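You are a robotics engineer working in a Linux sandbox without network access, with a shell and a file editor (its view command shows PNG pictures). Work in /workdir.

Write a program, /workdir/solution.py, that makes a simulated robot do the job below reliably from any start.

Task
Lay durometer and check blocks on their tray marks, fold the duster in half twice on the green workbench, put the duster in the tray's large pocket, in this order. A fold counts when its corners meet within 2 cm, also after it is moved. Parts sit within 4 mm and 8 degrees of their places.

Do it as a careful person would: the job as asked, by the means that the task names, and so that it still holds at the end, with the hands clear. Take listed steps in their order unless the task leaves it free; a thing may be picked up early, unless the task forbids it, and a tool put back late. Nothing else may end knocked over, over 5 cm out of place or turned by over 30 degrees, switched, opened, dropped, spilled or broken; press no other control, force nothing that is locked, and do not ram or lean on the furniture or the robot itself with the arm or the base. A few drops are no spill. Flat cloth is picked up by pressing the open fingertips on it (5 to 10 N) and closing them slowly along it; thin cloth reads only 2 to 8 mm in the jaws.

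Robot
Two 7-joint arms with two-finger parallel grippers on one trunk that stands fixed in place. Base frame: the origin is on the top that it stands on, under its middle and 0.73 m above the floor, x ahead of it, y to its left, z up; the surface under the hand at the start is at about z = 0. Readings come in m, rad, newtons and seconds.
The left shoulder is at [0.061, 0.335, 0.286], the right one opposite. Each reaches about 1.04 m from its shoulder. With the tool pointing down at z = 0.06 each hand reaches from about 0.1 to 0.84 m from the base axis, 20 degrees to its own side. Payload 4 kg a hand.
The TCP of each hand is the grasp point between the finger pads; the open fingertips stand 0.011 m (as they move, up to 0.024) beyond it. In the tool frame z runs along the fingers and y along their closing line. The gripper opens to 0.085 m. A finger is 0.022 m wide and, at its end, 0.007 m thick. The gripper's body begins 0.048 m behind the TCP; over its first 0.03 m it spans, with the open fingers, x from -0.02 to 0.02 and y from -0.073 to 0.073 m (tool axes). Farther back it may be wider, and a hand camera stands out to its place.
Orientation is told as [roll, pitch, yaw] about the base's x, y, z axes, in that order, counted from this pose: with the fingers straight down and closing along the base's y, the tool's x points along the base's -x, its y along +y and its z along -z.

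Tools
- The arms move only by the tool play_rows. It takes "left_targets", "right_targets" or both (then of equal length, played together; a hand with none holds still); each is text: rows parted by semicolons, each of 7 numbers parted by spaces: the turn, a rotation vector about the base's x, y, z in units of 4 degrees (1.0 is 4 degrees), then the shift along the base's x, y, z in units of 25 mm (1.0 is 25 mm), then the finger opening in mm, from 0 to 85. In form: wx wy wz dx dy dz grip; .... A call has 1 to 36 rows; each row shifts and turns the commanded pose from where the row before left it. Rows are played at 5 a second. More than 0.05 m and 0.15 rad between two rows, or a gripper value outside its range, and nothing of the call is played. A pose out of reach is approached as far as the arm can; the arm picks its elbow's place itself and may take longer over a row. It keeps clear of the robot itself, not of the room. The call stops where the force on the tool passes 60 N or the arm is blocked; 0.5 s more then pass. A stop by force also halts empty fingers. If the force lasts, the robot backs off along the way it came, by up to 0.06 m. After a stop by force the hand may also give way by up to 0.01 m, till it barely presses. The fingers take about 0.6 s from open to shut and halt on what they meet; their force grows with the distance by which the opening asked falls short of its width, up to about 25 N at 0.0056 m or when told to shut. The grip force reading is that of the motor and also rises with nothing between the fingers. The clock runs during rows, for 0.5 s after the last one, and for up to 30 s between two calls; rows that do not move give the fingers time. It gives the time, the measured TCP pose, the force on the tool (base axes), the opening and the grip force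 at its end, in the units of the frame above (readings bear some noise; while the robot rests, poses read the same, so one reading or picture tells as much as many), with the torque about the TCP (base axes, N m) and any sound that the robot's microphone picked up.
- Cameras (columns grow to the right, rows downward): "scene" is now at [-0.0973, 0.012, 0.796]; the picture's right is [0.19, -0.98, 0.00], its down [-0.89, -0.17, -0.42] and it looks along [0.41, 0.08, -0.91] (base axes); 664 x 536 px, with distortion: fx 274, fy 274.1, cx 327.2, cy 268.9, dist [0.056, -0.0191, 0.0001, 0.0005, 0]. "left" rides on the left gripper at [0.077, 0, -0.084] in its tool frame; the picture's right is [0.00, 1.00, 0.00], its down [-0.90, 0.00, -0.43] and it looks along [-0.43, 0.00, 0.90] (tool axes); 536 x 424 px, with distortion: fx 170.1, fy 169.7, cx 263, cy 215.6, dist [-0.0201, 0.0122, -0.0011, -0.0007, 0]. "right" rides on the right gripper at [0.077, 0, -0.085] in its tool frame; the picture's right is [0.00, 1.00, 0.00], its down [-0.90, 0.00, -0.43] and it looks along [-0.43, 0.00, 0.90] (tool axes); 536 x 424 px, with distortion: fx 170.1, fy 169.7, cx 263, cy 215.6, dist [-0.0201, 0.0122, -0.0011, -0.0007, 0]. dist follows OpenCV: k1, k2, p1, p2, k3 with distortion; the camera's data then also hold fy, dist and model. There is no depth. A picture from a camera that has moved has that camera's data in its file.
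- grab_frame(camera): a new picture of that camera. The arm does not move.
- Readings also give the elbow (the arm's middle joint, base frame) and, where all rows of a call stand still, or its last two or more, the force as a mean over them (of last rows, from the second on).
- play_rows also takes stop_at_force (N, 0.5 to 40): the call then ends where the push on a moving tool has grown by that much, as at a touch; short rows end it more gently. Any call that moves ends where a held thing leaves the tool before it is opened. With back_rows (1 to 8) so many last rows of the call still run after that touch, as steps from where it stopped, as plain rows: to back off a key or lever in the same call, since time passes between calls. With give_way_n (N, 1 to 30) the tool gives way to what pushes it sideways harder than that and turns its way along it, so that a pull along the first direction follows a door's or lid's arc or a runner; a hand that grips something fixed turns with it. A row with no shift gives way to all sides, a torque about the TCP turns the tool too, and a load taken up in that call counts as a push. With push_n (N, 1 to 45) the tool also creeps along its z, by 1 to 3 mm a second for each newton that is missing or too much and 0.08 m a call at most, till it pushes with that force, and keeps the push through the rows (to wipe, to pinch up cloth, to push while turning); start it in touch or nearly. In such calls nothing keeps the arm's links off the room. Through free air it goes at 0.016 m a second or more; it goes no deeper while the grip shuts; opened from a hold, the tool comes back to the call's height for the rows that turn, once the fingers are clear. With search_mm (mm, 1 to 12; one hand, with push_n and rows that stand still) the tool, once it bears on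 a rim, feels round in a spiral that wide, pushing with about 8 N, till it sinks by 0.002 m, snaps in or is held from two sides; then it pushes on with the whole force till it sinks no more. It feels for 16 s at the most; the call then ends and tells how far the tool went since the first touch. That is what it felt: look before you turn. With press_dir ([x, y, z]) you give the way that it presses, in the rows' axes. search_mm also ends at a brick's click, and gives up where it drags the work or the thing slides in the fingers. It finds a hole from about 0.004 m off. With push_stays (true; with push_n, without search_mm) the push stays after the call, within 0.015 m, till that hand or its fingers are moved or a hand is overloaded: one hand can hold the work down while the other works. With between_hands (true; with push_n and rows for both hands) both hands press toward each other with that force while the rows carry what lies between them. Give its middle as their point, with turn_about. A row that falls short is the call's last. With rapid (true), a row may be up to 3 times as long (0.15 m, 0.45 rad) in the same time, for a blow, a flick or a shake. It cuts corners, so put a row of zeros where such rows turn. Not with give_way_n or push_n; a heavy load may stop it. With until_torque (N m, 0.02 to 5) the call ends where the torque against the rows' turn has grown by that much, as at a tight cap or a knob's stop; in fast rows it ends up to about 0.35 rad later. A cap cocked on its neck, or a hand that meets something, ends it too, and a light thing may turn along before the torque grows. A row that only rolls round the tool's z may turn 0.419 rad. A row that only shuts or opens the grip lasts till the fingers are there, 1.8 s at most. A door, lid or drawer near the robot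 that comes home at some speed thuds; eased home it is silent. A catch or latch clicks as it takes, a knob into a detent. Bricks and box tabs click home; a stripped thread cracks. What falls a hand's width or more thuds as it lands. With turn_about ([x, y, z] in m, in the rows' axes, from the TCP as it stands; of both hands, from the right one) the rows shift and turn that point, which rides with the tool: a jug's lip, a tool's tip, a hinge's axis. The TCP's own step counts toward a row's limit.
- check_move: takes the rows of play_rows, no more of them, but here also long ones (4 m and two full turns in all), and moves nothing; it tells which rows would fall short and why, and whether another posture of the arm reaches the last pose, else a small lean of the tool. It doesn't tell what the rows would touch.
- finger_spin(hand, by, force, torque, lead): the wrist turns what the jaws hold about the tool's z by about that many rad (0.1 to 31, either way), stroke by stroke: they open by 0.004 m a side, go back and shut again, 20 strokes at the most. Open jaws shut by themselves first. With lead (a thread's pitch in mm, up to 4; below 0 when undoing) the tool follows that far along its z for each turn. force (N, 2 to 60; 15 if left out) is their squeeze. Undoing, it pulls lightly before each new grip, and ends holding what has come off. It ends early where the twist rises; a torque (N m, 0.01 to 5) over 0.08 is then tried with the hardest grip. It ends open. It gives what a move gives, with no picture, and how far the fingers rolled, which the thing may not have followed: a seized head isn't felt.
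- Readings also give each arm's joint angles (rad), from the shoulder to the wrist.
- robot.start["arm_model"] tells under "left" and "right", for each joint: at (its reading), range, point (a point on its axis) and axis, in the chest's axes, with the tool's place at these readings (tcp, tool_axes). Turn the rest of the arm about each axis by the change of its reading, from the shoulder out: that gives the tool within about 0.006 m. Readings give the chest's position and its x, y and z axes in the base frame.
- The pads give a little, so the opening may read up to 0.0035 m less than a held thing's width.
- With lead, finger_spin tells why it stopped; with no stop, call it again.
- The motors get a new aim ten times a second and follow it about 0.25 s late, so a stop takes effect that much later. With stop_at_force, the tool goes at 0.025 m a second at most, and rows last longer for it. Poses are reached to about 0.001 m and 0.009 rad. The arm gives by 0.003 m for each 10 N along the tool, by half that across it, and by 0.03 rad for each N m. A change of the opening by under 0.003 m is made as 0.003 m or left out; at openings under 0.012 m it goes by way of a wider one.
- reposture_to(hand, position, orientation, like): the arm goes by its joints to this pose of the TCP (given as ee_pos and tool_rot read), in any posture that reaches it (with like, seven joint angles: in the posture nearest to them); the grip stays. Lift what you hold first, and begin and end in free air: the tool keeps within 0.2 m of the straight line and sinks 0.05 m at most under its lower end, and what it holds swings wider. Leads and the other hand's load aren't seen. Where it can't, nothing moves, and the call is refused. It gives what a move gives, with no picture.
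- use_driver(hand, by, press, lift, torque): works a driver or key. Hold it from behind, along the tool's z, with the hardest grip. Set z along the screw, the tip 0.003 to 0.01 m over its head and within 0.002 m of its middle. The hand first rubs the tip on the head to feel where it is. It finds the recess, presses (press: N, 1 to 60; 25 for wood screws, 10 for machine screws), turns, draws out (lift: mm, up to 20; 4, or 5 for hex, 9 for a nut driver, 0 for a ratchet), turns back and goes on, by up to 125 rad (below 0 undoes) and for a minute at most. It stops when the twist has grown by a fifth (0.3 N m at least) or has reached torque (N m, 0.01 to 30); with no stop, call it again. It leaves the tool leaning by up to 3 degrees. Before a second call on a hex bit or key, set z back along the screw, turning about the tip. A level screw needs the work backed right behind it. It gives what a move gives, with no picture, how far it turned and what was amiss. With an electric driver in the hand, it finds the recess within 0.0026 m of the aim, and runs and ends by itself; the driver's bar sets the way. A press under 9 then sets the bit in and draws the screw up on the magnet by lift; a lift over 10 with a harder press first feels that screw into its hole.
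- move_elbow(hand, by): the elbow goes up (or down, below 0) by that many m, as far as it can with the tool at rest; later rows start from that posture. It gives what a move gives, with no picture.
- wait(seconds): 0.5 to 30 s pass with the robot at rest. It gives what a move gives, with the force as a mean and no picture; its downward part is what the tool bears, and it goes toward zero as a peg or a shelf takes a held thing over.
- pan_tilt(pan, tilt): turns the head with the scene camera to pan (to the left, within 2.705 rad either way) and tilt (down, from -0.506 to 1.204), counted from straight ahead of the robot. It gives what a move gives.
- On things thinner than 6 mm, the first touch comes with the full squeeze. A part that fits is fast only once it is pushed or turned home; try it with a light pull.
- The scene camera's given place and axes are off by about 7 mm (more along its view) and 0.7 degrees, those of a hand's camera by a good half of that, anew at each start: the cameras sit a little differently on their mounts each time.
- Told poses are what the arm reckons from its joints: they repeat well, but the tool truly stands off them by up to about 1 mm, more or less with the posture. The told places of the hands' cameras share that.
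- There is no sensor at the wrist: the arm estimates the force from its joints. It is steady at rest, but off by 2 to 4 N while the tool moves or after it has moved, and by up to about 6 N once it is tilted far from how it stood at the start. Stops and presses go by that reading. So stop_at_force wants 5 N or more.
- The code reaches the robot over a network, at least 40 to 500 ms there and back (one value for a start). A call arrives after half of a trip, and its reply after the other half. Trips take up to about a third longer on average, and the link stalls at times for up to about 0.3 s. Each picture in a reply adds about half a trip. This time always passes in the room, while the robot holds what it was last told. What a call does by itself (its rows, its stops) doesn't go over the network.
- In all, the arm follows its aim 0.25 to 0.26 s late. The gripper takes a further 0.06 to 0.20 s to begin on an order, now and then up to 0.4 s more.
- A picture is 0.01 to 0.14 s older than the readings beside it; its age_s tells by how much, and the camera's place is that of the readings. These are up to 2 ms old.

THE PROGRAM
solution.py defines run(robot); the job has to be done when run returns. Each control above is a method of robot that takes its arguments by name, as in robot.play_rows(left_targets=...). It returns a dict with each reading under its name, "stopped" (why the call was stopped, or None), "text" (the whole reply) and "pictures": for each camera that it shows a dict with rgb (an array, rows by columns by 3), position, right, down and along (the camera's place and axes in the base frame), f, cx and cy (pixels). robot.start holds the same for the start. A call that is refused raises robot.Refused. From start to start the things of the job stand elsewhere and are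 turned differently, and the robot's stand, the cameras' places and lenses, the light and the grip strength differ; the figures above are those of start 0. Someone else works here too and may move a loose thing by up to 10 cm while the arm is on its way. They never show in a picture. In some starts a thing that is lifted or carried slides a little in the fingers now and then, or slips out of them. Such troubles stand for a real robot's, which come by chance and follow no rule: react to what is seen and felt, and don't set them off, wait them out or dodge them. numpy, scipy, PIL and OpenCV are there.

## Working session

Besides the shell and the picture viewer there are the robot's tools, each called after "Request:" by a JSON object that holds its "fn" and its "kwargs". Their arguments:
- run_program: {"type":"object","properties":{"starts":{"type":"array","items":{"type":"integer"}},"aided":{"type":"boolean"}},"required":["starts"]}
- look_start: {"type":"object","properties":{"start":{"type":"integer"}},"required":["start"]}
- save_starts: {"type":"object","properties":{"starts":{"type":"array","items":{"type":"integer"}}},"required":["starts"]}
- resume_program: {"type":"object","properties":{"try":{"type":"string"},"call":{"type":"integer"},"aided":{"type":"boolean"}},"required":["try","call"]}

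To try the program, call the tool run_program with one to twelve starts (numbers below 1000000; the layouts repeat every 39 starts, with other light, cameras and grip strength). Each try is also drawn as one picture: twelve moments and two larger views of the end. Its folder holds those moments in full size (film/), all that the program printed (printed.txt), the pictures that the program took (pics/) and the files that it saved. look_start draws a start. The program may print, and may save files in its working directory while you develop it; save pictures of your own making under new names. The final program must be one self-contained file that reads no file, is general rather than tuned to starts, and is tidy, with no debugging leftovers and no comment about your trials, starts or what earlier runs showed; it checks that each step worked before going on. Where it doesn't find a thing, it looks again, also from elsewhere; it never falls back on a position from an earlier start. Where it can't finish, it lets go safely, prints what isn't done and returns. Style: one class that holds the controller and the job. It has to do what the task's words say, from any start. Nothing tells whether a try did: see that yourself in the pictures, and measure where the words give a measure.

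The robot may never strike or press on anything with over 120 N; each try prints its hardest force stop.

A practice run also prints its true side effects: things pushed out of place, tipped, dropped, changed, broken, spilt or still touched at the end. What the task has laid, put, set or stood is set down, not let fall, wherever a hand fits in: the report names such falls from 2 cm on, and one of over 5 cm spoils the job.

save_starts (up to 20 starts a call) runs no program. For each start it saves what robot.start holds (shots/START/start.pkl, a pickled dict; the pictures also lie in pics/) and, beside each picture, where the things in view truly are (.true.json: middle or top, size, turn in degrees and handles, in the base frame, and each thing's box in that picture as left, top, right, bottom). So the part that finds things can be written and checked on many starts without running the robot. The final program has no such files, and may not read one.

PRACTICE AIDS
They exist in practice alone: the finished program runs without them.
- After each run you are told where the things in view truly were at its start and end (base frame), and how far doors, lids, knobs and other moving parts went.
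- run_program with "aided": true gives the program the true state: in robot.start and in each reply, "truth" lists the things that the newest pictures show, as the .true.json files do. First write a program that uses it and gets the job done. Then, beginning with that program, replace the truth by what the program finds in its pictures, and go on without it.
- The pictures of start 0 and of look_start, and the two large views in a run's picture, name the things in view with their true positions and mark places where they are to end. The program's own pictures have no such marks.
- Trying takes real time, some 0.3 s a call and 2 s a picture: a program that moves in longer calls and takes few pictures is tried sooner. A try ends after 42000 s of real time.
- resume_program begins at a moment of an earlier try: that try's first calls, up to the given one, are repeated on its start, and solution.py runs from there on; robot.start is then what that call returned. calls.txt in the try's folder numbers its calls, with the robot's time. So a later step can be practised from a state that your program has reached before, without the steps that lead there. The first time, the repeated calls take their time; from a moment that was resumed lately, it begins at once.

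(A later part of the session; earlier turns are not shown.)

```bash
cd /workdir; cat dev/hooks.py dev/trace.py dev/u2.py dev/mock.py dev/mk.sh dev/cl.sh dev/lv.py dev/lib.py; ls dev/src_042; cat dev/src_042/g_unfold.py
```

```text
# ---- dev hooks
import pickle, time
_LOG = open('log.txt', 'w'); _T0 = time.time(); _N = [0]
def log(*a): print(*a, file=_LOG, flush=True)
def mm(a): return '(' + ' '.join('%d' % round(1000 * v) for v in a) + ')'
def truth(j, name): return [t for t in j.state.get('truth', []) if t['name'] == name]
def snap(j, cam, tag='', quiet=False):
    r = j.robot.grab_frame(camera=cam); j.state.update(r)
    pickle.dump(dict(j.state), open('snap_%03d_%s_%s.pkl' % (_N[0], cam, tag), 'wb')); _N[0] += 1
    d = truth(j, 'duster')
    if d:
        if not quiet: log('snap', _N[0] - 1, tag, ' '.join(mm(c) for c in d[0]['own_corners']), d[0]['lies_open'])
        return np.array(d[0]['own_corners'])
def show(j, tag, h): log(tag, 't', j.state['t'], h, mm(j.position(h)), 'F', j.state[h + '_contact_force'], 'w', j.width(h), j.state[h + '_grasp_force'])
_move = Job.move
def move(j, paths, **kw):
    ok = _move(j, paths, **kw)
    if not ok and 'stop_at_force' not in kw:
        log('  SHORT t', j.state['t'], j.state['stopped'], [l for l in j.state['text'].split('\n') if 'short' in l or 'reach' in l][:2])
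        for h in paths: log('   ', h, 'miss', (j.pose(h) - j.aim[h]).round(3), 'aim', j.aim[h].round(3), j.state[h + '_joint angles'])
    return ok
Job.move = move
import traceback, functools
def near_truth(j, name, point):
    T = [t for t in j.state.get('truth', []) if t['name'] == ('dial durometer' if name == 'durometer' else 'check block')]
    return min(T, key=lambda t: distance(t['centre'], point)) if T else None
_look = Job.look
def look(j, camera):
    r = j.robot.grab_frame(camera=camera); j.state['truth'] = r.get('truth', []); _N[0] += 1
    v = j.view(camera, r['pictures'][camera], j.gains[camera])
    pickle.dump(dict(picture=r['pictures'][camera], camera=camera, gain=j.gains[camera], mount=j.mounts[camera].copy(), truth=r.get('truth', []), state={k: v for k, v in j.state.items() if k not in ('pictures', 'arm_model')}), open('look_%03d.pkl' % _N[0], 'wb'))
    return v
Job.look = look
def fmt(x):
    if isinstance(x, Place): return 'P(%.1f %.1f a%.1f z%.0f)' % (1000 * x.point[0], 1000 * x.point[1], math.degrees(x.angle), 1000 * x.base)
    if isinstance(x, Corner): return 'C(%.0f %.0f in%.0f a%.0f b%.0f)' % (*(1000 * x.tip), math.degrees(heading(x.inward)), math.degrees(x.angle), 1000 * x.blunt)
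    if isinstance(x, Pinch): return 'Pi(%.0f %.0f y%.2f w%.0f)' % (*(1000 * x.anchor), x.yaw, x.opening)
    if isinstance(x, Sheet): return 'S(%s %s a%.0f b%s area %.2f)' % (mm(x.middle), mm(2 * x.half), math.degrees(x.angle), mm([c.blunt for c in x.corners]), enclosed(x.edge) / SIDE ** 2)
    if isinstance(x, dict): return '{' + ' '.join(k[0] + ':' + fmt(v) for k, v in x.items()) + '}'
    if isinstance(x, np.ndarray) and x.size > 8: return 'edge'
    if isinstance(x, Hold): return 'H(%s %s %.2f %.1f)' % (x.hand[0], x.name[0], x.pitch, x.turn)
    if isinstance(x, View): return 'view%d' % _N[0]
    if isinstance(x, np.ndarray): return str(x.round(3).tolist())
    if isinstance(x, (float, np.floating)): return '%.4f' % x
    if isinstance(x, (tuple, list)): return '[' + ' '.join(fmt(y) for y in x) + ']'
    return str(x)
def trace(name, after=None):
    f = getattr(Job, name)
    @functools.wraps(f)
    def g(j, *a, **k):
        try: r = f(j, *a, **k)
        except Setback as e: log('%.0f' % j.state['t'], name, fmt(a), 'SETBACK', e); raise
        log('%.0f' % j.state['t'], name, fmt(a), '->', fmt(r), after(j, a, r) if after else '')
        return r
    setattr(Job, name, g)
def cmp_truth(j, a, r):
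    t = r and near_truth(j, a[1], r.point)
    return 'err %s yaw %.1f z %s tilt %s' % ((1000 * (r.point - t['centre'][:2])).round(1), math.degrees(wrap(r.angle - math.radians(t['yaw']))), t['centre'][2], t['tilt']) if t else ''
def held(j, a, r):
    t = near_truth(j, a[1], j.position('left')); p = j.pose('left')
    return 'held rel %s z %.4f yaw %.1f tilt %s' % ((1000 * frame(p[3]) @ (t['centre'][:2] - p[:2])).round(1), t['centre'][2] - p[2], t['yaw'] - math.degrees(wrap(p[3])), t['tilt']) if t else ''
trace('part', cmp_truth); trace('mark', held); trace('calibrate', lambda j, a, r: str(j.mounts[a[0]].round(4)))
trace('pick', lambda j, a, r: 'w %s' % j.width(r[0].hand)); trace('lower', lambda j, a, r: 'touch' if j.state['stopped'] else ''); trace('seated'); trace('lay');

def cloth(j, a=None, r=None):
    d = truth(j, 'duster')
    return 'view%d ' % _N[0] + (' '.join(mm(c) for c in d[0]['own_corners']) + ' open %s top %s' % (d[0]['lies_open'], d[0]['top_z']) if d else '')
def hands(j, a=None, r=None): return ' '.join('%s%s w%.1f F%s' % (h[0], mm(j.position(h)), 1000 * j.width(h), np.round(j.state[h + '_contact_force']).astype(int).tolist()) for h in HANDS)
trace('gather', hands); trace('spread', hands); trace('tauten', hands)
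trace('whole_outline', lambda j, a, r: 'area %.2f box %s ' % (enclosed(r) / SIDE ** 2, fmt(box_around(r))) + cloth(j))
_raise = Job.raise_elbow
def raise_elbow(j, h):
    q = list(j.state[h + '_joint angles']); t = j.state['t']; _raise(j, h)
    if t != j.state['t']: log('reposture', h, q, j.state[h + '_joint angles'], j.state['t'] - t)
Job.raise_elbow = raise_elbow
def guarded(j, f):
    try: f(j)
    except Exception: log(traceback.format_exc()); print(traceback.format_exc()[-200:])
    log('done', j.state['t'], time.time() - _T0)

def gapstr(j):
    d = truth(j, 'duster')
    if not d: return ''
    C = np.array(d[0]['own_corners']); D = [(np.linalg.norm(C[a] - C[b]), a, b) for a in range(4) for b in range(a)]
    return ' gaps ' + ' '.join('%d%d%s' % (a, b, mm(C[a] - C[b])) for n, a, b in D if n < 0.08) + ' max %d' % (1000 * max([n for n, a, b in D if n < 0.08] or [0]))
trace('sheet', lambda j, a, r: cloth(j) + gapstr(j)); trace('corner', cloth); trace('asymmetry', lambda j, a, r: cloth(j) + gapstr(j))
for n in ('trail', 'drape', 'take_apex', 'lay_flat', 'comb', 'adjacent_corners', 'fold_once', 'fold_again', 'stow', 'put_down', 'spread_out'): trace(n)
def peek(j, camera, tag):
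    j.look(camera); log('%.0f' % j.state['t'], 'peek', tag, cloth(j), gapstr(j), hands(j))
class Enough(Exception): pass
def limit(j, seconds):
    end = j.state['t'] + seconds; play = j.play
    def limited(rows, **k):
        if j.state['t'] > end: raise Enough()
        return play(rows, **k)
    j.play = limited
_unhand = Job.unhand
def unhand(j, *h, **k):
    peek(j, h[0], 'before unhand'); _unhand(j, *h, **k)
Job.unhand = unhand
def folds(j, s):
    strip = j.sheet(j.fold_once(s), 0.2)
    j.examine({'left': strip.corners[0], 'right': strip.corners[3]})
    packet = j.sheet(j.fold_again(strip), 0.15)
    j.stow(packet)
    j.look_at('left', j.in_tray(POCKET), 0.15); peek(j, 'left', 'END')
def everything(j):
    j.survey()
    if PARTS: j.lay_parts()
    log('PARTS DONE'); limit(j, 270)
    for attempt in range(2):
        try: return folds(j, j.spread_out())
        except Setback as e: log('SETBACK', e); j.put_down()
def run(robot): guarded(Job(robot), everything)
from lib import *
def poly(P):
    P=np.array(P,float); return np.vstack([np.linspace(a,b,max(2,int(distance(a,b)/0.0015)),endpoint=False) for a,b in zip(P,np.roll(P,-1,0))])
class Mock(Job):
    def setup(j,xc,yc):
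        j.P={h:Job(j.robot).pose(h) for h in HANDS}; j.far_edge=xc+.34; j.bench=rectangle(np.array([xc,yc]),np.array([.34,.55]),0); j.tray=Place(np.array([xc+.14,yc+.262]),PI/2,0)
        j.shape=poly(rectangle(np.array([xc+.12,yc-.1]),.09,.3)); j.rep={}; j.stage=''; j.state['stopped']=None; j.w=.0019; j.rows=0; j.taut=.26
    def pose(j,h): return j.P[h].copy()
    def position(j,h): return j.P[h][:3].copy()
    def width(j,h): return max(j.w,j.grip[h]/1000)
    def raise_elbow(j,h): pass
    def look(j,c): return None
    def outline(j,*a): return j.shape
    def play(j,rows,**o):
        n=len(next(iter(rows.values()))); j.rows+=n+3
        for h,R in rows.items():
            R=np.array(R); assert np.linalg.norm(R[:,3:6],axis=1).max()<=2 and np.linalg.norm(R[:,:3],axis=1).max()*4<=8.59,(j.stage,R)
            j.P[h]=j.aim[h].copy(); p=j.P[h]; r=j.rep.setdefault(j.stage,{}).setdefault(h[0],[0,0,0,9])
            r[:]=max(r[0],np.linalg.norm(p[4:])),max(r[1],j.strain(h,p[:3],p[4:])),max(r[2],abs(j.twist(h))),r[3]
        return True
    def held(j,points,height,yaws=None):
        g=Job.held(j,points,height,yaws)
        for h,(p,y,_,t) in g.items():
            r=j.rep.setdefault(j.stage,{}).setdefault(h[0],[0,0,0,9])
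            r[:]=max(r[0],np.linalg.norm(t)),max(r[1],j.strain(h,p,t)),max(r[2],abs((j.P[h][3] if y is None else y)-j.easy_yaw(h,p))),r[3]
        return g
    def tauten(j,most): return Job.tauten(j,min(most,j.taut))
def script(j):
    j.stage='trail'; s=j.locate(); j.trail(s.edge,.3); p=j.position('right')[:2]
    j.shape=poly([p,p+(.1,.17),p+(0,.28),p+(-.1,.17)]); j.taut=.36
    j.stage='drape'; e=j.drape(); l=unit(e['right']-e['left']); j.shape=poly([e['left'],e['left']+.2*l+.23*normal(l),e['left']+.46*l]); j.taut=.265
    j.stage='apex'; j.take_apex(e)
    j.stage='lay'; m=j.lay_flat({'right':False}); j.shape=poly(rectangle(m,.165,.03))
    j.stage='comb'; s=j.sheet(m); assert j.is_square(s) and not j.blunt(s),s.corners
    j.comb(s.corners[1]); j.comb(s.corners[2])
    j.stage='relay'; pair=j.adjacent_corners(s.edge,False); j.take_corners(j.examine(pair[0])); j.lay_flat(dict.fromkeys(HANDS,pair[1])); s=j.sheet(m)
    j.stage='f1'; oe=j.over_edge
    def over(*a): j.shape=poly(rectangle(np.array([.47-.165,j.workplace()]),.165,.02)); return oe(*a)
    j.over_edge=over; m=j.fold_once(s); j.shape=poly(rectangle(m,np.array([.0825,.165]),.02)); j.w=.004
    j.stage='f2'; m=j.fold_again(j.sheet(m,.2)); j.shape=poly(rectangle(m,.08,.02))
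    j.stage='stow'; j.stow(j.sheet(m,.2)); j.put_down(); j.grip['left']=0; j.put_down(); j.grip={h:0 for h in HANDS}; j.put_down()
if __name__=='__main__':
  for xc,yc in [(.17,.133),(.27,.133),(.27,-.117),(.17,-.117),(.22,-.167)]:
    d,T=start(0); j=Mock(Fake(d)); j.setup(xc,yc); script(j)
    print(xc,yc,'t',j.rows/5)
    print('   ',' | '.join(k+' '+' '.join('%s:%.2f%s/%.1f'%(h,r[0],'!%.3f'%r[1] if r[1]>.002 else '',r[2]) for h,r in v.items()) for k,v in j.rep.items()))
#!/bin/bash
# mk.sh exp "extra line"
cd /workdir; (cat src/[a-y]_*.py dev/hooks.py dev/trace.py dev/$1.py; echo "$2") > solution.py; python3 -m py_compile solution.py; rm -rf __pycache__
#!/bin/bash
# cl.sh run start... : cloth part of the log, compact
r=$1; shift
for s in "$@"; do echo "== $s"; sed -n '/PARTS DONE/,$p' runs/${r}_start$s/log.txt | grep -v '^  File\|^    [a-z~^]\|^Traceback\|^     \|peek before\|^$' | sed -e 's/ -> None//; s/\[{[^]]*Pi([^]]*\]//; s/\[S([^]]*\]//; s/\[view[0-9]* C([^)]*)\]//; s/\[edge [^]]*\]//; s/ F\[[^]]*\]//g; s/whole_outline \[\] -> edge\(.*\) box .*\] [-0-9.]*\]/whole\1/' | cut -c1-${W:-230}; done
from lib import *
cols,w=int(sys.argv[1]),int(sys.argv[2]); ims=[];lab=[]
for f in sys.argv[3:]:
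    j,v,d=lookv(f); im=d['picture']['rgb'][:,:,::-1].copy()
    for du in [t for t in d.get('truth',[]) if t['name']=='duster']:
        for k,q in enumerate(project(v,np.array(du['own_corners']))): cv2.circle(im,tuple(np.round(q).astype(int)),3,(255,0,0),1)
    ims.append(im[:380,90:610] if im.shape[1]>600 else im[:350]); lab.append(f.replace('start','').replace('look_','')[:-4])
cv2.imwrite('/workdir/v/a.png',mont(ims,cols,w,lab))
import sys,glob,json,os,pickle
import numpy as np,cv2
np.set_printoptions(precision=4,suppress=True,linewidth=200)
src=''.join(open(f).read() for f in sorted(glob.glob('/workdir/src/[a-y]_*.py')))
exec(compile(src,'sol','exec'),globals())
sys.path.insert(0,'/workdir/dev')
from ds import start
from mont import mont
class Fake:
    def __init__(s,d): s.start=d
def job(s):
    d,T=start(s); return Job(Fake(d)),d,T
def loadpic(f):
    p=json.load(open(f[:-4]+'.json')); p['rgb']=cv2.imread(f)[:,:,::-1]; return p
def bgr(x): return (np.clip(x,0,1)[:,:,::-1]*255).astype(np.uint8)
def lookv(f):
    d=pickle.load(open('/workdir/runs/'+f,'rb')); j=Job.__new__(Job); j.mounts={d['camera']:d['mount']}; j.state=d['state']
    return j,j.view(d['camera'],d['picture'],d['gain']),d
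a_head.py
c_motion.py
d_vision.py
e_parts.py
f_cloth.py
g_unfold.py
h_fold.py

    # ------------------------------------------------------------- unfolding

    def tray_side(self):
        return self.tray_outline()[:, 1].min()

    def workplace(self):
        """The line beside the tray along which the duster is spread and folded."""
        return min(self.tray_side() - 0.2, -0.03)

    def trail(self, edge, side):
        """The right hand lifts the duster by its edge and drags it out, so that a corner trails behind."""
        inwards = np.array([unit(edge.mean(0) - point) for point in edge])
        spots = edge + 0.035 * inwards
        costs = [-inward @ towards(side) + 100 * self.strain("right", at(spot, 0.02), LEVEL) + 10 * (distance(spot, POSTS[0]) < 0.16)
                 + 10 * (spot[0] > self.far_edge - 0.04 or outside(spot, self.tray_outline()) < 0.06) for spot, inward in zip(spots, inwards)]
        spot, inward = spots[np.argmin(costs)], inwards[np.argmin(costs)]
        pinch = Pinch(spot, LEVEL, self.yaw_for("right", spot, heading(inward) + PI / 2), 50.0)
        self.travel({"right": self.jaws("right", pinch, pinch.opening, 0.1), **self.parking("left")})
        self.take({"right": pinch}, 0.07)
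        start = np.array([0.36, min(self.tray_side() + 0.02, 0.12)])
        end = start - (0.0, 0.52)
        self.convey(self.held({"right": spot}, 0.12), self.held({"right": start}, 0.48, {"right": self.easy_yaw("right", start)}), hold=3)
        self.convey(self.held({"right": (start + end) / 2}, 0.27), self.held({"right": end}, 0.05))

    def drape(self):
        """The left hand takes the trailing corner too, and both lay the duster out so that another corner trails."""
        edge, held = self.whole_outline(), self.fingertips("right")[:2]
        tip = edge[distance(edge, held).argmax()]
        self.take_corners(self.examine({"left": Corner(tip, unit(held - tip), 0.0, 0.0)}))
        left = np.array([min(self.far_edge - 0.31, 0.24), min(self.tray_side() - 0.06, 0.06)])
        self.hang(left[1] - 0.17, self.span() - 0.01)
        span = self.tauten(0.45) - 0.004
        lag = min(0.33 - left[0], span / 2)
        ends = {"left": left, "right": left + (lag, -math.sqrt(span ** 2 - lag ** 2))}
        self.convey(*self.over_edge(left[1] - span / 2, span, 0.23), self.held(ends, 0.02))
        self.spread({"right": Pinch(ends["right"], LEVEL, self.pose("right")[3], 50.0)})
        return ends

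    def take_apex(self, ends):
        """The right hand takes the corner that trails, which is next to the one in the left hand."""
        line = unit(ends["right"] - ends["left"])
        near = ends["left"] + 0.19 * (line + normal(line))
        self.travel({"right": self.viewpoint("right", near, 0.22, PI, 0.057)})
        edge = self.outline(self.look("right"), near, 0.3, 0.0015)
        tip = edge[(edge @ normal(line) - (distance(edge, ends["left"]) > SIDE)).argmax()]
        self.take_corners(self.examine({"right": Corner(tip, -normal(line), 0.0, 0.0)}))

    def holding_yaw(self, hand, degrees, point):
        """The yaw at which the finger that took the inner side of a corner stands in this direction, mirrored for the left hand."""
        inward = math.radians(-degrees if hand == "left" else degrees)
        return self.yaw_for(hand, point, inward + self.finger_side[hand], 2 * PI)

    def lay_flat(self, face_up):
        """Both hands hold a corner. They hang the duster up and lay it down towards the robot.

        A corner that will lie with the same face up as it was taken is smoothed as it is released.
        Where that is not known, the cloth tells: it is longer between the hands when it is not twisted.
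        """
        y, near = self.workplace(), min(self.far_edge - 0.32, 0.25)
        points = self.abreast(0.42, y, 0.2)

        def yaws(turned):
            return {hand: self.holding_yaw(hand, 45 if face_up.get(hand) else turned, points[hand]) for hand in HANDS}

        unknown = [hand for hand in HANDS if hand not in face_up]
        self.hang(y, 0.19, yaws(135))
        span = self.tauten(0.3)
        for hand in unknown:
            face_up[hand] = True
            self.convey(self.held(self.abreast(0.42, y, span - 0.035), 0.34, yaws(135)))
            other = self.tauten(0.3)
            face_up[hand], span = other > span, max(other, span)
            self.convey(self.held(self.abreast(0.42, y, min(span, other) - 0.01), 0.34, yaws(135)))
        ends = self.abreast(near, y, span - 0.004)
        self.convey(*self.over_edge(y, span, SIDE - 0.035), self.held(self.abreast(near + 0.08, y, span - 0.01), 0.04, yaws(200)),
                    self.held(ends, 0.01, yaws(225)))
        loose = [hand for hand in HANDS if not face_up[hand]]
        if loose:
            self.unhand(*loose)
        if len(loose) < 2:
            self.spread({hand: Pinch(ends[hand], unit((-1, 1 if hand == "left" else -1)), self.pose(hand)[3], CORNER_OPENING)
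                         for hand in HANDS if face_up[hand]})
        return np.array([near + SIDE / 2 - 0.035, y])

    def comb(self, corner):
        """Unrolls a turned-up corner: one finger pins the cloth while the other strokes it outwards."""
        anchor = corner.tip + 0.1 * corner.inward
        hand = min(HANDS, key=lambda hand: 100 * self.strain(hand, at(anchor - 0.02 * corner.inward, 0.02), LEVEL) + self.radius(hand, anchor))
        pinch = Pinch(anchor, -corner.inward, self.yaw_for(hand, anchor, heading(corner.inward) + PI / 2), 85.0)
        self.travel({hand: self.jaws(hand, pinch, 14.0, 0.07), **self.parking(HANDS[hand == "left"])})
        self.spread({hand: pinch}, 0.05, 14.0)

    def is_square(self, sheet):
        return enclosed(sheet.edge) > 0.85 * SIDE ** 2 and np.abs(2 * sheet.half - SIDE).max() < 0.025

    def blunt(self, sheet):
        return [corner for corner in sheet.corners if corner.blunt > 0.008]

    def adjacent_corners(self, edge, turn_over):
        """Two corners of one side that the hands can take, and whether the duster will then keep its face up."""
        corners, options = sharp_corners(edge), []
        for left in corners:
            for right in corners:
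                line = unit(right.tip - left.tip)
                face_up = left.inward @ normal(line) > 0
                across = normal(line) * (1 if face_up else -1)
                square = min(left.inward @ unit(line + across), right.inward @ unit(across - line)) > 0.9
                if square and 0.29 < distance(left.tip, right.tip) < SIDE + 0.02 and line[1] < 0.3:
                    cost = sum(30 * self.strain(hand, at(corner.tip + 0.04 * corner.inward, 0.02), LEVEL) + 30 * corner.blunt
                               + 10 * (corner.tip[0] > self.far_edge) for hand, corner in zip(HANDS, (left, right)))
                    options.append((cost + (face_up == turn_over), {"left": left, "right": right}, face_up))
        best = min(options, key=lambda option: option[0], default=None)
        return best[1:] if best and best[0] < 3 else None

    def spread_out(self):
        """Gets the duster to lie flat and square, with four pointed corners."""
        sheet, area = None, 0.0
        for attempt in range(10):
            try:
                sheet = sheet or self.locate()
                if self.is_square(sheet):
                    for corner in self.blunt(sheet):
                        self.comb(corner)
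                    sheet = self.sheet(sheet.middle) if self.blunt(sheet) else sheet
                    if self.is_square(sheet) and not self.blunt(sheet):
                        return sheet
                pair = self.adjacent_corners(sheet.edge, self.is_square(sheet))
                gaining, area = self.is_square(sheet) or enclosed(sheet.edge) > 1.1 * area, enclosed(sheet.edge)
                if pair and gaining:
                    self.take_corners(self.examine(pair[0]))
                    sheet = self.sheet(self.lay_flat(dict.fromkeys(HANDS, pair[1])))
                else:
                    self.trail(sheet.edge, 0.3 + 1.3 * attempt)
                    self.take_apex(self.drape())
                    sheet, area = self.sheet(self.lay_flat({"right": False})), 0.0
            except Setback as setback:
                print("duster: %s" % setback)
                self.put_down()
                sheet = None
        raise Setback("the duster is not spread out")
```

```bash
cd /workdir; cat src/d_vision.py
```

```text
    # --------------------------------------------------------------- cameras

    def view(self, camera, picture, gain=1.0):
        """A picture with its camera's pose, corrected by what is known of the mount."""
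        axes = Rotation.from_matrix([picture["right"], picture["down"], picture["along"]])
        mount = self.mounts[camera]
        lens = [picture["f"], picture.get("fy", picture["f"]), picture["cx"], picture["cy"], *picture.get("dist", [0] * 5)]
        return View((picture["rgb"] * (gain / 255)).astype(np.float32), picture["position"] + axes.inv().apply(mount[:3]),
                    (Rotation.from_rotvec(mount[3:]) * axes).as_matrix(), lens)

    def look(self, camera):
        return self.view(camera, self.robot.grab_frame(camera=camera)["pictures"][camera], self.gains[camera])

    def balance(self, camera, picture):
        """The gains that give the bench its standard colour in this camera."""
        plan = plan_view(self.view(camera, picture), (0.3, 0.0), (0.2, 0.4), 0.0, 0.005)
        red, green, blue = np.moveaxis(plan.rgb, -1, 0)
        return BENCH_RGB / np.median(plan.rgb[(green > 0.93 * red) & (green > 1.12 * blue) & (green > 0.2)], axis=0)

    def viewpoint(self, hand, point, z, yaw=None, ahead=CAMERA_OFFSET):
        """A waypoint at height z from which the point lies so far beside the tool's axis, on the camera's side."""
        now, axis, options = self.pose(hand)[3], -normal(towards(self.azimuth(hand, point))), []
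        for turn in self.easy_yaw(hand, point) + np.linspace(-2.2, 2.2, 15) if yaw is None else [yaw]:
            for lean in sorted(np.arange(-0.7, 0.71, 0.1), key=abs):
                axes = attitude(turn, lean * axis)
                beside = at(point, 0.0) - ahead * axes[:, 0]
                position = beside + axes[:, 2] * (z - beside[2]) / axes[2, 2]
                strain = self.strain(hand, position, lean * axis)
                options.append((100 * strain + abs(lean) + 0.1 * abs(turn - now), way(position, turn, None, lean * axis)))
                if strain == 0:
                    break
        return min(options, key=lambda option: option[0])[1]

    def look_at(self, hand, point, z, yaw=None, ahead=CAMERA_OFFSET):
        """Takes a picture of the point with one hand, while the other makes room."""
        other = HANDS[hand == "left"]
        self.travel({hand: self.viewpoint(hand, point, z, yaw, ahead), **self.parking(other)})
        return self.look(hand)

    def calibrate(self, hand, point, z):
        """Finds how the hand's camera sits on its mount, from labels at height z seen from several sides."""
        easy, sightings = self.easy_yaw(hand, point), []
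        stations = [(-1.9, 0.02, 0.10), (-0.9, 0.11, 0.08), (0.0, 0.02, 0.14), (0.9, 0.077, 0.08), (1.9, 0.05, 0.10)]
        for turn, ahead, height in stations[::1 if self.pose(hand)[3] < easy else -1]:
            view = self.look_at(hand, point, height, easy + turn, ahead)
            for colour in BLOCKS:
                label = self.label(view, colour, point, z, 0.055)
                if label is not None:
                    sightings.append((colour, view, view.axes @ (at(label, z) - view.place)))

        def misses(mount):
            hits = {}
            for colour, view, ray in sightings:
                place = view.place + view.axes.T @ mount[:3]
                ray = view.axes.T @ Rotation.from_rotvec(mount[3:]).inv().apply(ray)
                hits.setdefault(colour, []).append(place[:2] + ray[:2] * (z - place[2]) / ray[2])
            return np.concatenate([(hit - np.mean(hit, axis=0)).ravel() for hit in hits.values()])

        if len(sightings) >= 4:
            doubt = np.array([0.003] * 3 + [0.005] * 3)
            fit = least_squares(lambda x: np.append(misses(x * doubt) / 0.0003, x), np.zeros(6), loss="soft_l1", f_scale=2)
            if np.median(np.abs(misses(fit.x * doubt))) < 0.0005:
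                self.mounts[hand] += fit.x * doubt
                self.calibrated.add(hand)

    # ------------------------------------------------ finding parts and marks

    def lettered(self, view, colour, near, z, reach):
        """The nearest patch of a colour that bears white lettering: its map, its outline and its ink."""
        plan = plan_view(view, near, reach + 0.03, z, 0.001)
        found = patches(plan, closed(plan, opened(plan, coloured(plan, colour), 0.001), 0.005), 0.0003, 0.003)
        for patch in sorted(found, key=lambda patch: distance(plan.grid[patch].mean(0), near)):
            middle = plan.grid[patch].mean(0)
            fine = plan_view(view, middle, 0.04, z, 0.0004)
            body = coloured(fine, colour) & (outside(fine.grid, plan.grid[patch]) < 0.003)
            body = opened(fine, body, 0.0005)
            if distance(middle, near) > reach or body.sum() < 1000:
                continue
            depth = -outside(fine.grid, fine.grid[rim(fine, body)])
            ground = np.median(fine.rgb[body], axis=0)
            pale = fine.rgb[..., ground.argmin()] / (fine.rgb[..., ground.argmax()] + 0.03)
            pale = (pale - np.median(pale[body])) * (depth > 0.0015)
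            peak = np.percentile(pale[depth > 0.0015], 96)
            if peak > 0.18:
                return fine, rim(fine, depth > 0) & grown(fine, body, 0.001), np.clip(pale - 0.5 * peak, 0, peak / 2)
        return None

    def lettering(self, plan, ink):
        """The middle of a line of lettering and the line's direction."""
        points, weights = plan.grid[ink > 0], ink[ink > 0]
        inside = np.ones(len(points), bool)
        for _ in range(3):
            middle, axis = np.average(points[inside], axis=0, weights=weights[inside]), main_axis(points[inside], weights[inside])
            inside = (np.abs((points - middle) @ frame(heading(axis)).T) < (0.016, 0.007)).all(1)
        return middle, heading(axis)

    def label(self, view, colour, near, z, reach):
        found = self.lettered(view, colour, near, z, reach)
        return self.lettering(found[0], found[2])[0] if found else None

    def square(self, view, colour, near, base, height, reach):
        """The place of a check block, or with no height of its mark, from its outline and lettering."""
        top = base + height
        found = self.lettered(view, colour, near, top, reach)
        if found is None:
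            return None
        plan, outline, ink = found
        edge = plan.grid[outline]

        def misses(x):
            corners = rectangle(x[:2], BLOCK.width / 2, x[2])
            return np.append(outside(edge, np.vstack([corners, along_ray(view, corners, base, top)])) - x[3], 3 * x[3])

        middle, angle = self.lettering(plan, ink)
        fit = least_squares(misses, [*middle, angle, 0.0], x_scale=[1, 1, 50, 1], loss="cauchy", f_scale=0.0004)
        point, angle = fit.x[:2], fit.x[2]
        if np.median(np.abs(fit.fun)) > 0.001 or distance(point, middle) > 0.005:
            return None
        # In a label such as "40 A" the space lies just past the middle.
        along, across = np.moveaxis((plan.grid - point) @ frame(angle).T, -1, 0)
        before, after = (ink[(np.abs(along - place) < 0.0015) & (np.abs(across) < 0.007)].sum() for place in (-0.0023, 0.0023))
        return Place(point, angle if before > after else wrap(angle + PI), base)

    def disc(self, view, centre, z):
        """The middle of a pale disc of the dial's size about here, if there is one."""
        spokes = np.array([towards(angle) for angle in np.linspace(0, 2 * PI, 90, endpoint=False)])
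        radii = DIAL_RADIUS + np.arange(-0.003, 0.003, 0.0001)
        for _ in range(2):
            points = centre + spokes[:, None] * radii[:, None]
            pixels = project(view, np.dstack([points, np.full(points.shape[:2], z)])).astype(np.float32)
            pale = cv2.remap(view.rgb, pixels, None, cv2.INTER_CUBIC).min(-1)
            edge = points[np.arange(len(spokes)), 5 + (pale[:, :-10] - pale[:, 10:]).argmax(1)]
            fit = least_squares(lambda x: distance(edge, x) - x[2], [*centre, DIAL_RADIUS], loss="cauchy", f_scale=0.0002)
            centre = fit.x[:2]
        return centre if np.mean(np.abs(fit.fun) < 0.0005) > 0.55 else None

    def durometer(self, view, near, base, reach):
        """The durometer's place, from its dial and its neck."""
        top = base + SHAPES["durometer"].height
        plan = plan_view(view, near, reach + 0.08, top, 0.001)
        radii = np.hypot(*np.mgrid[-28:29, -28:29]) * plan.step
        face, ring = (radii < DIAL_RADIUS - 0.001) * 1.0, (np.abs(radii - DIAL_RADIUS - 0.003) < 0.002) * 1.0
        dial_like = cv2.filter2D(plan.rgb.min(-1), -1, face / face.sum() - ring / ring.sum())
        dial_like[distance(plan.grid, near) > reach + DIAL_OFFSET] = 0
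        for _ in range(6):
            guess = plan.grid.reshape(-1, 2)[dial_like.argmax()]
            dial = self.disc(view, guess, top)
            axis = None if dial is None else self.neck(view, dial, base)
            if axis is not None:
                return Place(dial + DIAL_OFFSET * axis, heading(axis), base)
            dial_like[distance(plan.grid, guess) < 0.015] = 0
        return None

    def neck(self, view, dial, base):
        """The direction in which a teal neck leaves the dial. Its side shows too, so it is mapped at half its height."""
        plan = plan_view(view, dial, 0.07, base + 0.013, 0.001)
        ring = (np.abs(distance(plan.grid, dial) - 0.048) < 0.016) & plan.seen
        red, green, blue = plan.rgb[ring].T
        teal = np.clip((2 * green + blue - 3 * red) / (green + 0.1), -0.2, 0.4) - 0.4 * coloured(plan, "blue")[ring]
        axes, contrasts = np.array([towards(angle) for angle in np.arange(0, 2 * PI, 0.04)]), []
        for axis in axes:
            along, across = ((plan.grid[ring] - dial) @ np.array([axis, normal(axis)]).T).T
            bands = [teal[(np.abs(along - 0.046) < 0.011) & (np.abs(across - place) < half)]
                     for place, half in ((0.0, 0.013), (-0.021, 0.005), (0.021, 0.005))]
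            means = [band.sum() / max(len(band), 1) for band in bands]
            contrasts.append(means[0] - max(means[1:]) if means[0] > 0.03 else 0.0)
        best = np.argmax(contrasts)
        weights = np.clip(np.array(contrasts) - 0.6 * contrasts[best], 0, None) * (axes @ axes[best] > 0.9)
        return unit(weights @ axes) if contrasts[best] > 0.07 else None

    def keyhole(self, view, near, reach):
        """The place of the durometer's mark, from the disc and neck of its pale outline."""
        plan = plan_view(view, near, reach + 0.06, RECESS_FLOOR, 0.0007)
        for patch in patches(plan, coloured(plan, "white"), 0.0018, 0.004):
            depth = cv2.distanceTransform(patch.astype(np.uint8), cv2.DIST_L2, 5) * plan.step
            if abs(depth.max() - DIAL_RADIUS) > 0.003 or share_around(plan, patch, coloured(plan, "dark")) < 0.6:
                continue
            disc = self.disc(view, plan.grid.reshape(-1, 2)[depth.argmax()], RECESS_FLOOR)
            neck = [] if disc is None else plan.grid[patch & (np.abs(distance(plan.grid, disc) - 0.036) < 0.008)]
            if len(neck) > 300:
                axis = unit(neck.mean(0) - disc)
                return Place(disc + DIAL_OFFSET * axis, heading(axis), RECESS_FLOOR)
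        return None

    def part(self, view, name, near, base=0.0, reach=0.12):
        if name == "durometer":
            return self.durometer(view, near, base, reach)
        return self.square(view, name, near, base, BLOCK.height, reach)

    def mark(self, view, name, near, reach=0.12):
        if name == "durometer":
            return self.keyhole(view, near, reach)
        return self.square(view, name, near, RECESS_FLOOR, 0.0, reach)

    # ------------------------------------------------------------- overview

    def overview(self, view, z=0.01):
        return plan_view(view, (0.3, 0.0), (0.5, 0.85), z, 0.003)

    def bench_top(self, plan):
        red, green, blue = np.moveaxis(cv2.blur(plan.rgb, (3, 3)), -1, 0)
        return grown(plan, (green - red > 0.036) & (green - blue > 0.1) & (green > 0.42), -0.009)

    def find_bench(self, view):
        plan = self.overview(view, 0.0)
        points = plan.grid[np.any(patches(plan, self.bench_top(plan), 0.015), axis=0)]
        self.bench = rectangle((points.min(0) + points.max(0)) / 2, np.ptp(points, axis=0) / 2 + 0.012, 0.0)

    def find_far_edge(self, views):
        """How far ahead the bench ends, which the hands' cameras see better than the head's."""
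        ends = []
        for view in views:
            plan = plan_view(view, (self.bench[:, 0].max(), self.bench[:, 1].mean()), (0.1, 0.45), 0.0, 0.003)
            for patch in patches(plan, self.bench_top(plan), 0.002):
                ends += list(np.where(patch, plan.grid[..., 0], 0).max(0)[patch.any(0)])
        self.far_edge = np.median(ends) if ends else self.bench[:, 0].max() - 0.02

    def find_heap(self, view):
        """The outline of the duster, wherever it lies on the bench outside the tray."""
        plan = self.overview(view)
        cloth = coloured(plan, "orange") & (outside(plan.grid, self.bench) < 0.02)
        if self.tray:
            cloth &= outside(plan.grid, self.tray_outline()) > 0.015
        found = patches(plan, opened(plan, cloth, 0.003), 0.005)
        if found:
            self.heap = cv2.convexHull(plan.grid[found[0]].astype(np.float32))[:, 0].astype(float)
        return bool(found)

    def find_tray(self, view):
        """Finds the tray by its three coloured marks, which lie in a row on the dark foam."""
        plan = self.overview(view, RECESS_FLOOR)
        on_bench = outside(plan.grid, self.bench) < 0.02
        spots = [[plan.grid[patch].mean(0) for patch in patches(plan, coloured(plan, colour) & on_bench, 0.00008, 0.002)]
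                 for colour in BLOCKS]
        span = distance(MARKS["yellow"], MARKS["blue"])
        rows = [(abs(distance(first, last) - span) + distance((first + last) / 2, middle), middle, last - first)
                for first in spots[0] for middle in spots[1] for last in spots[2]]
        if not rows or min(row[0] for row in rows) > 0.016:
            return False
        _, middle, axis = min(rows, key=lambda row: row[0])
        self.note_mark("red", Place(middle, heading(axis), RECESS_FLOOR))
        return True

    def note_mark(self, name, mark):
        self.tray = Place(mark.point - MARKS[name] @ frame(mark.angle), mark.angle, 0.0)

    def in_tray(self, point):
        return self.tray.point + point @ frame(self.tray.angle)

    def tray_outline(self):
        return rectangle(self.tray.point, TRAY_HALF, self.tray.angle)

    def candidates(self, view, name):
        """Where the part may lie, the likeliest place first."""
        plan = self.overview(view)
        mask = coloured(plan, name) if name in BLOCKS else coloured(plan, "teal") & ~grown(plan, coloured(plan, "blue"), 0.009)
        mask &= outside(plan.grid, self.bench) < 0.01
        green, found = coloured(plan, "green"), []
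        for patch in patches(plan, mask, 0.0001, 0.004):
            point, area = plan.grid[patch].mean(0), patch.sum() * plan.step ** 2
            if distance(point, self.in_tray(MARKS[name])) > 0.025:
                found.append((min(area / 0.0007, 1.0) * (0.15 + share_around(plan, patch, green, 0.006, 0.015)), point))
        return [point for score, point in sorted(found, key=lambda entry: -entry[0]) if score > 0.08]
```

```bash
cd /workdir; cat src/e_parts.py
```

```text
    def survey(self):
        """Finds the bench, the tray, the duster and, roughly, the parts."""
        views = {camera: self.view(camera, picture, self.gains[camera]) for camera, picture in self.robot.start["pictures"].items()}
        view = views.pop("scene")
        self.find_bench(view)
        self.find_far_edge(views.values())
        self.find_marks(view)
        self.find_heap(view)
        for name in SHAPES:
            for point in self.candidates(view, name)[:1]:
                self.places[name] = Place(point, 0.0, 0.0)

    def views(self, hand, points):
        """Pictures of the bench, from the head and then from the hand above each of the points."""
        yield self.look("scene")
        for point in points:
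            yield self.look_at(hand, point, 0.24, ahead=0.03)
            yield self.look("scene")

    def find_marks(self, view):
        if not self.find_tray(view):
            points = [SHOULDER["left"][:2] + 0.4 * towards(angle) for angle in (-0.2, -0.8, 0.3)]
            if not any(self.find_tray(view) for view in self.views("left", points)):
                raise Setback("the tray was not found")

    # ----------------------------------------------------------------- parts

    def search(self, name):
        """Finds a part and measures it from close by."""
        points = [SHOULDER["right"][:2] + r * towards(angle) for r, angle in
                  ((0.25, -0.6), (0.4, 0.0), (0.3, 0.9), (0.58, 0.8), (0.42, -0.5))]
        tried = []
        for view in self.views("right", points):
            self.find_heap(view)
            for point in self.candidates(view, name)[:2]:
                earlier = sum(distance(point, other) < 0.03 for other in tried)
                if earlier < 3:
                    tried.append(point)
                    hand = self.nearest_hand(point)
                    yaw = self.easy_yaw(hand, point) + 1.2 * (-1) ** earlier if earlier else None
                    place = self.measure(hand, name, Place(point, 0.0, self.support(point)), yaw)
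                    if place:
                        return place
        raise Setback("it was not found")

    def nearest_hand(self, point):
        return "left" if self.radius("left", point) < 0.6 else "right"

    def support(self, point):
        return POCKET_FLOOR if outside(point, self.tray_outline()) < 0 else 0.0

    def measure(self, hand, name, place, yaw=None):
        """The part's place as seen from right above it, followed if it has moved."""
        for _ in range(3):
            self.sight = self.look_at(hand, place.point, place.base + 0.085, yaw)
            seen = self.part(self.sight, name, place.point, place.base)
            if seen is None or outside(seen.point, self.bench) > 0:
                return None
            settled, place = distance(seen.point, place.point) < 0.025, seen
            self.places[name] = place
            if settled:
                return place
        return None

    def grasp_pose(self, name, place, grasp):
        """Where the TCP is when the fingers hold the part."""
        shape = SHAPES[name]
        tilt = grasp.pitch * normal(towards(grasp.yaw))
        height = (shape.grip_height if grasp.final else 0.004) + 0.011 * abs(math.sin(grasp.pitch))
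        middle = at(place.point + shape.grip_along * towards(place.angle), place.base + height + 0.005)
        return middle - attitude(grasp.yaw, tilt)[:, 2] * (tip_depth(1000 * shape.width) - 0.005), tilt

    def grasps(self, name, place):
        """The ways to take the part, best first. A final one lets the left hand lay it on its mark."""
        shape = SHAPES[name]
        plan = plan_view(self.sight, place.point, 0.06, place.base + 0.015, 0.001)
        things = coloured(plan, "orange", *(BLOCKS if name == "durometer" else ("teal", *set(BLOCKS) - {name})))
        middle, options = place.point + shape.grip_along * towards(place.angle), []
        for hand in HANDS:
            for quarter in range(0, 4, 2 if name == "durometer" else 1):
                yaw = self.yaw_for(hand, middle, place.angle + quarter * PI / 2, 2 * PI)
                local = np.abs((plan.grid - middle) @ frame(yaw).T)
                crowded = things[(local[..., 0] < 0.014) & (np.abs(local[..., 1] - shape.width / 2 - 0.011) < 0.008)].mean()
                axis = normal(towards(yaw))
                tilt = max((self.lean(hand, at(middle, z), axis) for z in (0.03, 0.09)), key=np.linalg.norm)
                pitch = tilt @ axis
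                final = hand == "left" and pitch == 0 and quarter % 2 == 0
                cost = 2 * abs(pitch) + (0.4 * quarter if final else 1.0) + 6 * crowded
                cost += 100 * self.strain(hand, at(middle, 0.03), tilt) + 0.05 * abs(yaw - self.pose(hand)[3])
                cost += 3 * max(0.0, abs(yaw - self.easy_yaw(hand, middle)) - 2.2)
                cost += 3 * (distance(middle, SHOULDER[HANDS[hand == "left"]]) < 0.22)
                options.append((cost, Grasp(hand, yaw, pitch, final)))
        return [grasp for _, grasp in sorted(options)]

    def pick(self, name, place, choice):
        """Takes the part and lifts it a little."""
        for _ in range(3):
            grasp = self.grasps(name, place)[choice]
            hand, before = grasp.hand, place
            place = self.measure(hand, name, place, grasp.yaw)
            if place is None:
                raise Setback("it was lost from sight")
            change = wrap(place.angle - before.angle)
            if distance(place.point, before.point) < 0.012 and abs(change) < 0.2:
                break
        else:
            raise Setback("it does not lie still")
        grasp = grasp._replace(yaw=grasp.yaw + change)
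        shape = SHAPES[name]
        goal, tilt = self.grasp_pose(name, place, grasp)
        if not self.move({hand: [way(goal + 0.05 * UP, grasp.yaw, 1000 * shape.width + 16, tilt), way(goal + 0.024 * UP, tilt=tilt)]}):
            raise Setback("the hand does not get to it")
        if not self.move({hand: way(goal, tilt=tilt)}, stop_at_force=12):
            raise Setback("the fingers met something")
        self.move({hand: way(grip=0)})
        pose = self.pose(hand)
        offset = np.array([(place.point - pose[:2]) @ towards(pose[3]), place.base - pose[2]])
        hold = Hold(hand, name, grasp.pitch, offset, wrap(round((place.angle - grasp.yaw) / (PI / 2)) * PI / 2))
        self.check_hold(hold)
        self.hold = hold
        self.move({hand: way(pose[:3] + 0.03 * UP, tilt=tilt)}, step=0.02)
        self.check_hold(hold)
        return hold, grasp.final

    def holds(self, hold):
        return abs(self.width(hold.hand) - SHAPES[hold.name].width) < 0.004

    def check_hold(self, hold):
        if not self.holds(hold):
            raise Setback("it is not in the fingers")

    def held_at(self, hold, point, base, yaw):
        """The waypoint that brings the held part's underside to this point and height."""
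        return way(at(point - hold.offset[0] * towards(yaw), base - hold.offset[1]), yaw, None, hold.pitch * normal(towards(yaw)))

    def route(self, hand, start, goal, margin):
        """The corners of a short way that does not lead over the duster, and the way's cost."""
        vias = np.stack(np.meshgrid(np.arange(0.14, 0.6, 0.03), np.arange(-0.5, 0.5, 0.03)), -1).reshape(-1, 2)
        vias = np.vstack([(start + goal) / 2, vias[outside(vias, self.bench) < -0.04]])
        parts = np.linspace(0, 1, 12)[:, None, None]
        points = np.concatenate([start + parts * (vias - start), vias + parts * (goal - vias)])
        radii = self.radius(hand, points)
        inner, outer = min(0.28, *self.radius(hand, [start, goal])), max(0.66, *self.radius(hand, [start, goal]))
        barred = (radii < inner - 0.005) | (radii > outer + 0.005) | (distance(points, POSTS[0]) < 0.16)
        over = np.clip(margin - outside(points, self.heap), 0, None).max(0) if self.heap is not None else 0 * vias[:, 0]
        costs = distance(start, vias) + distance(vias, goal) + 10 * barred.any(0) + 10 * np.minimum(over, 0.06)
        best = np.argmin(costs)
        return vias[best], over[best] > 0.01, costs[best]

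    def carry(self, hold, goal, yaw):
        """Carries the held part low over the bench."""
        hand, now = hold.hand, self.pose(hold.hand)
        start = now[:2] + hold.offset[0] * towards(now[3])
        via, over_heap, _ = self.route(hand, start, goal, SHAPES[hold.name].radius + 0.015)
        share = distance(start, via) / max(distance(start, via) + distance(via, goal), 1e-6)
        middle = self.easy_yaw(hand, via) + (1 - share) * self.twist(hand) + share * (yaw - self.easy_yaw(hand, goal))
        stations = [(start, now[3])] + self.line(hand, start, via, now[3], middle) + self.line(hand, via, goal, middle, yaw)
        path = []
        for point, turn in stations[:-1]:
            position, _, _, tilt = self.held_at(hold, point, 0.085 if over_heap else CARRY, turn)
            path.append(way(position, turn, None, tilt if self.strain(hand, position, tilt) == 0 else None))
        arrived = self.move({hand: path + [self.held_at(hold, goal, CARRY, yaw)]}, step=0.04, hold=1)
        self.check_hold(hold)
        if not arrived:
            raise Setback("the hand did not get there")

    def free_spot(self, hold, for_hand):
        """A clear spot on the bench that both hands reach, and the yaw to set the part down with."""
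        size, start = SHAPES[hold.name].radius, self.position(hold.hand)[:2]
        spots = np.stack(np.meshgrid(np.arange(0.16, 0.56, 0.03), np.arange(-0.33, 0.4, 0.03)), -1).reshape(-1, 2)
        room = [outside(spots, self.tray_outline()) - 0.03, -outside(spots, self.bench) - 0.025]
        room += [distance(spots, post) - 0.15 for post in POSTS]
        room += [distance(spots, place.point) - SHAPES[name].radius - 0.025 for name, place in self.places.items() if name != hold.name]
        room += [outside(spots, self.heap) - 0.025] if self.heap is not None else []
        costs = 30 * np.clip(size - np.min(room, axis=0), 0, None) + distance(spots, start)
        for hand, reach in ((hold.hand, 0.63), (for_hand, 0.58)):
            costs += 20 * np.clip(np.abs(self.radius(hand, spots) - (reach + 0.3) / 2) - (reach - 0.3) / 2, 0, None)
        spot = min(spots[np.argsort(costs)[:25]], key=lambda spot: costs[distance(spots, spot).argmin()]
                   + self.route(hold.hand, start, spot, size + 0.015)[2] - distance(spot, start)
                   + self.route(for_hand, spot, self.in_tray(MARKS[hold.name]), size + 0.015)[2])

        def bother(yaw):
            position, _, _, tilt = self.held_at(hold, spot, 0.02, yaw)
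            awkward = abs(wrap(yaw + hold.turn - self.easy_yaw(for_hand, spot)))
            return abs(yaw - self.pose(hold.hand)[3]) + 5 * max(0.0, awkward - 1.6) + 200 * self.strain(hold.hand, position, tilt)

        return spot, min(self.easy_yaw(hold.hand, spot) + np.linspace(-2.2, 2.2, 45), key=bother)

    def lower(self, hold, point, base, yaw):
        """Lowers the held part until it bears on something, and tells at what height that was."""
        self.move({hold.hand: self.held_at(hold, point, base + 0.014, yaw)}, hold=1)
        self.check_hold(hold)
        self.move({hold.hand: self.held_at(hold, point, base - 0.002, yaw)}, stop_at_force=8, step=0.003)
        return self.position(hold.hand)[2] + hold.offset[1]

    def let_go(self, hand):
        pose, self.hold = self.pose(hand), None
        opening = min(85.0, max(20.0, 1000 * self.width(hand) + 11))
        self.move({hand: [way(grip=opening), way(pose[:3] + 0.05 * UP, tilt=pose[4:])]}, step=0.03)

    def hand_over(self, hold):
        """Sets the part down where the left hand can take it."""
        spot, yaw = self.free_spot(hold, "left")
        self.carry(hold, spot, yaw)
        self.lower(hold, spot, 0.0, yaw)
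        self.let_go(hold.hand)
        self.places[hold.name] = Place(spot, yaw + hold.turn, 0.0)

    def insert(self, hold, feel):
        """Lays the held part into the recess of its mark."""
        hand, name = hold.hand, hold.name
        for _ in range(3):
            point = self.in_tray(MARKS[name])
            yaw = self.yaw_for(hand, point, self.tray.angle - hold.turn, 2 * PI)
            self.carry(hold, point + (CAMERA_OFFSET + hold.offset[0]) * towards(yaw), yaw)
            view = self.look(hand)
            mark = self.mark(view, name, point)
            if mark is None:
                self.find_marks(self.look("scene"))
                continue
            self.note_mark(name, mark)
            if distance(mark.point, point) < 0.02:
                break
        else:
            raise Setback("its mark was not found")
        yaw += wrap(mark.angle - hold.turn - yaw)
        self.move({hand: self.held_at(hold, mark.point, CARRY, yaw)})
        base = self.lower(hold, mark.point, RECESS_FLOOR, yaw)
        if base > RECESS_FLOOR + 0.004 and feel:
            self.move({hand: way()}, push_n=10, search_mm=5)
            base = self.position(hand)[2] + hold.offset[1]
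        if base > RECESS_FLOOR + 0.004:
            raise Setback("it does not go into its recess")
        self.let_go(hand)
        self.places[name] = mark

    def seated(self, name):
        """Whether the part lies on the floor of its recess."""
        mark = self.places[name]
        yaw = self.yaw_for("left", mark.point, mark.angle)
        place = self.measure("left", name, mark, yaw)
        return place is not None and distance(place.point, mark.point) < 0.003 and abs(wrap(place.angle - mark.angle)) < 0.1

    def lay(self, name):
        """Takes one part to its mark."""
        place, insertions, mishaps = None, 0, 0
        for _ in range(12):
            try:
                place = place or self.search(name)
                handy = name == BLOCKS[-1] or name in BLOCKS and 0.3 < self.radius("right", place.point) < 0.56
                if handy and "right" not in self.calibrated and mishaps < 2:
                    self.calibrate("right", place.point, place.base + BLOCK.height)
                hold, final = self.pick(name, place, mishaps // 2 % 3)
                if not final:
                    self.hand_over(hold)
                    place, mishaps = self.places[name], 0
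                    continue
                insertions += 1
                self.insert(hold, feel=insertions > 1)
                if self.seated(name):
                    return
                raise Setback("it does not sit in its recess")
            except Setback as setback:
                print("%s: %s" % (name, setback))
                mishaps += self.hold is None
                place = self.places[name] if self.recover() else None
        raise Setback("the %s is not on its mark" % name)

    def recover(self):
        """Frees the fingers. True if they held a part, which now stands on the bench."""
        hold = self.hold
        if hold and self.holds(hold):
            try:
                self.hand_over(hold)
                return True
            except Setback:
                pose = self.pose(hold.hand)
                if self.holds(hold):
                    self.move({hold.hand: way(at(pose, -hold.offset[1]), tilt=pose[4:])}, stop_at_force=8)
        for hand in HANDS:
            if self.position(hand)[2] < 0.07 or self.grip[hand] == 0:
                self.let_go(hand)
        return False

    def lay_parts(self):
        for _ in range(3):
            self.calibrate("left", self.in_tray(MARKS["red"]), RECESS_FLOOR)
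            if "left" in self.calibrated:
                break
            self.find_marks(self.look("left"))
        self.find_tray(self.look("left"))
        for name in SHAPES:
            self.lay(name)
```

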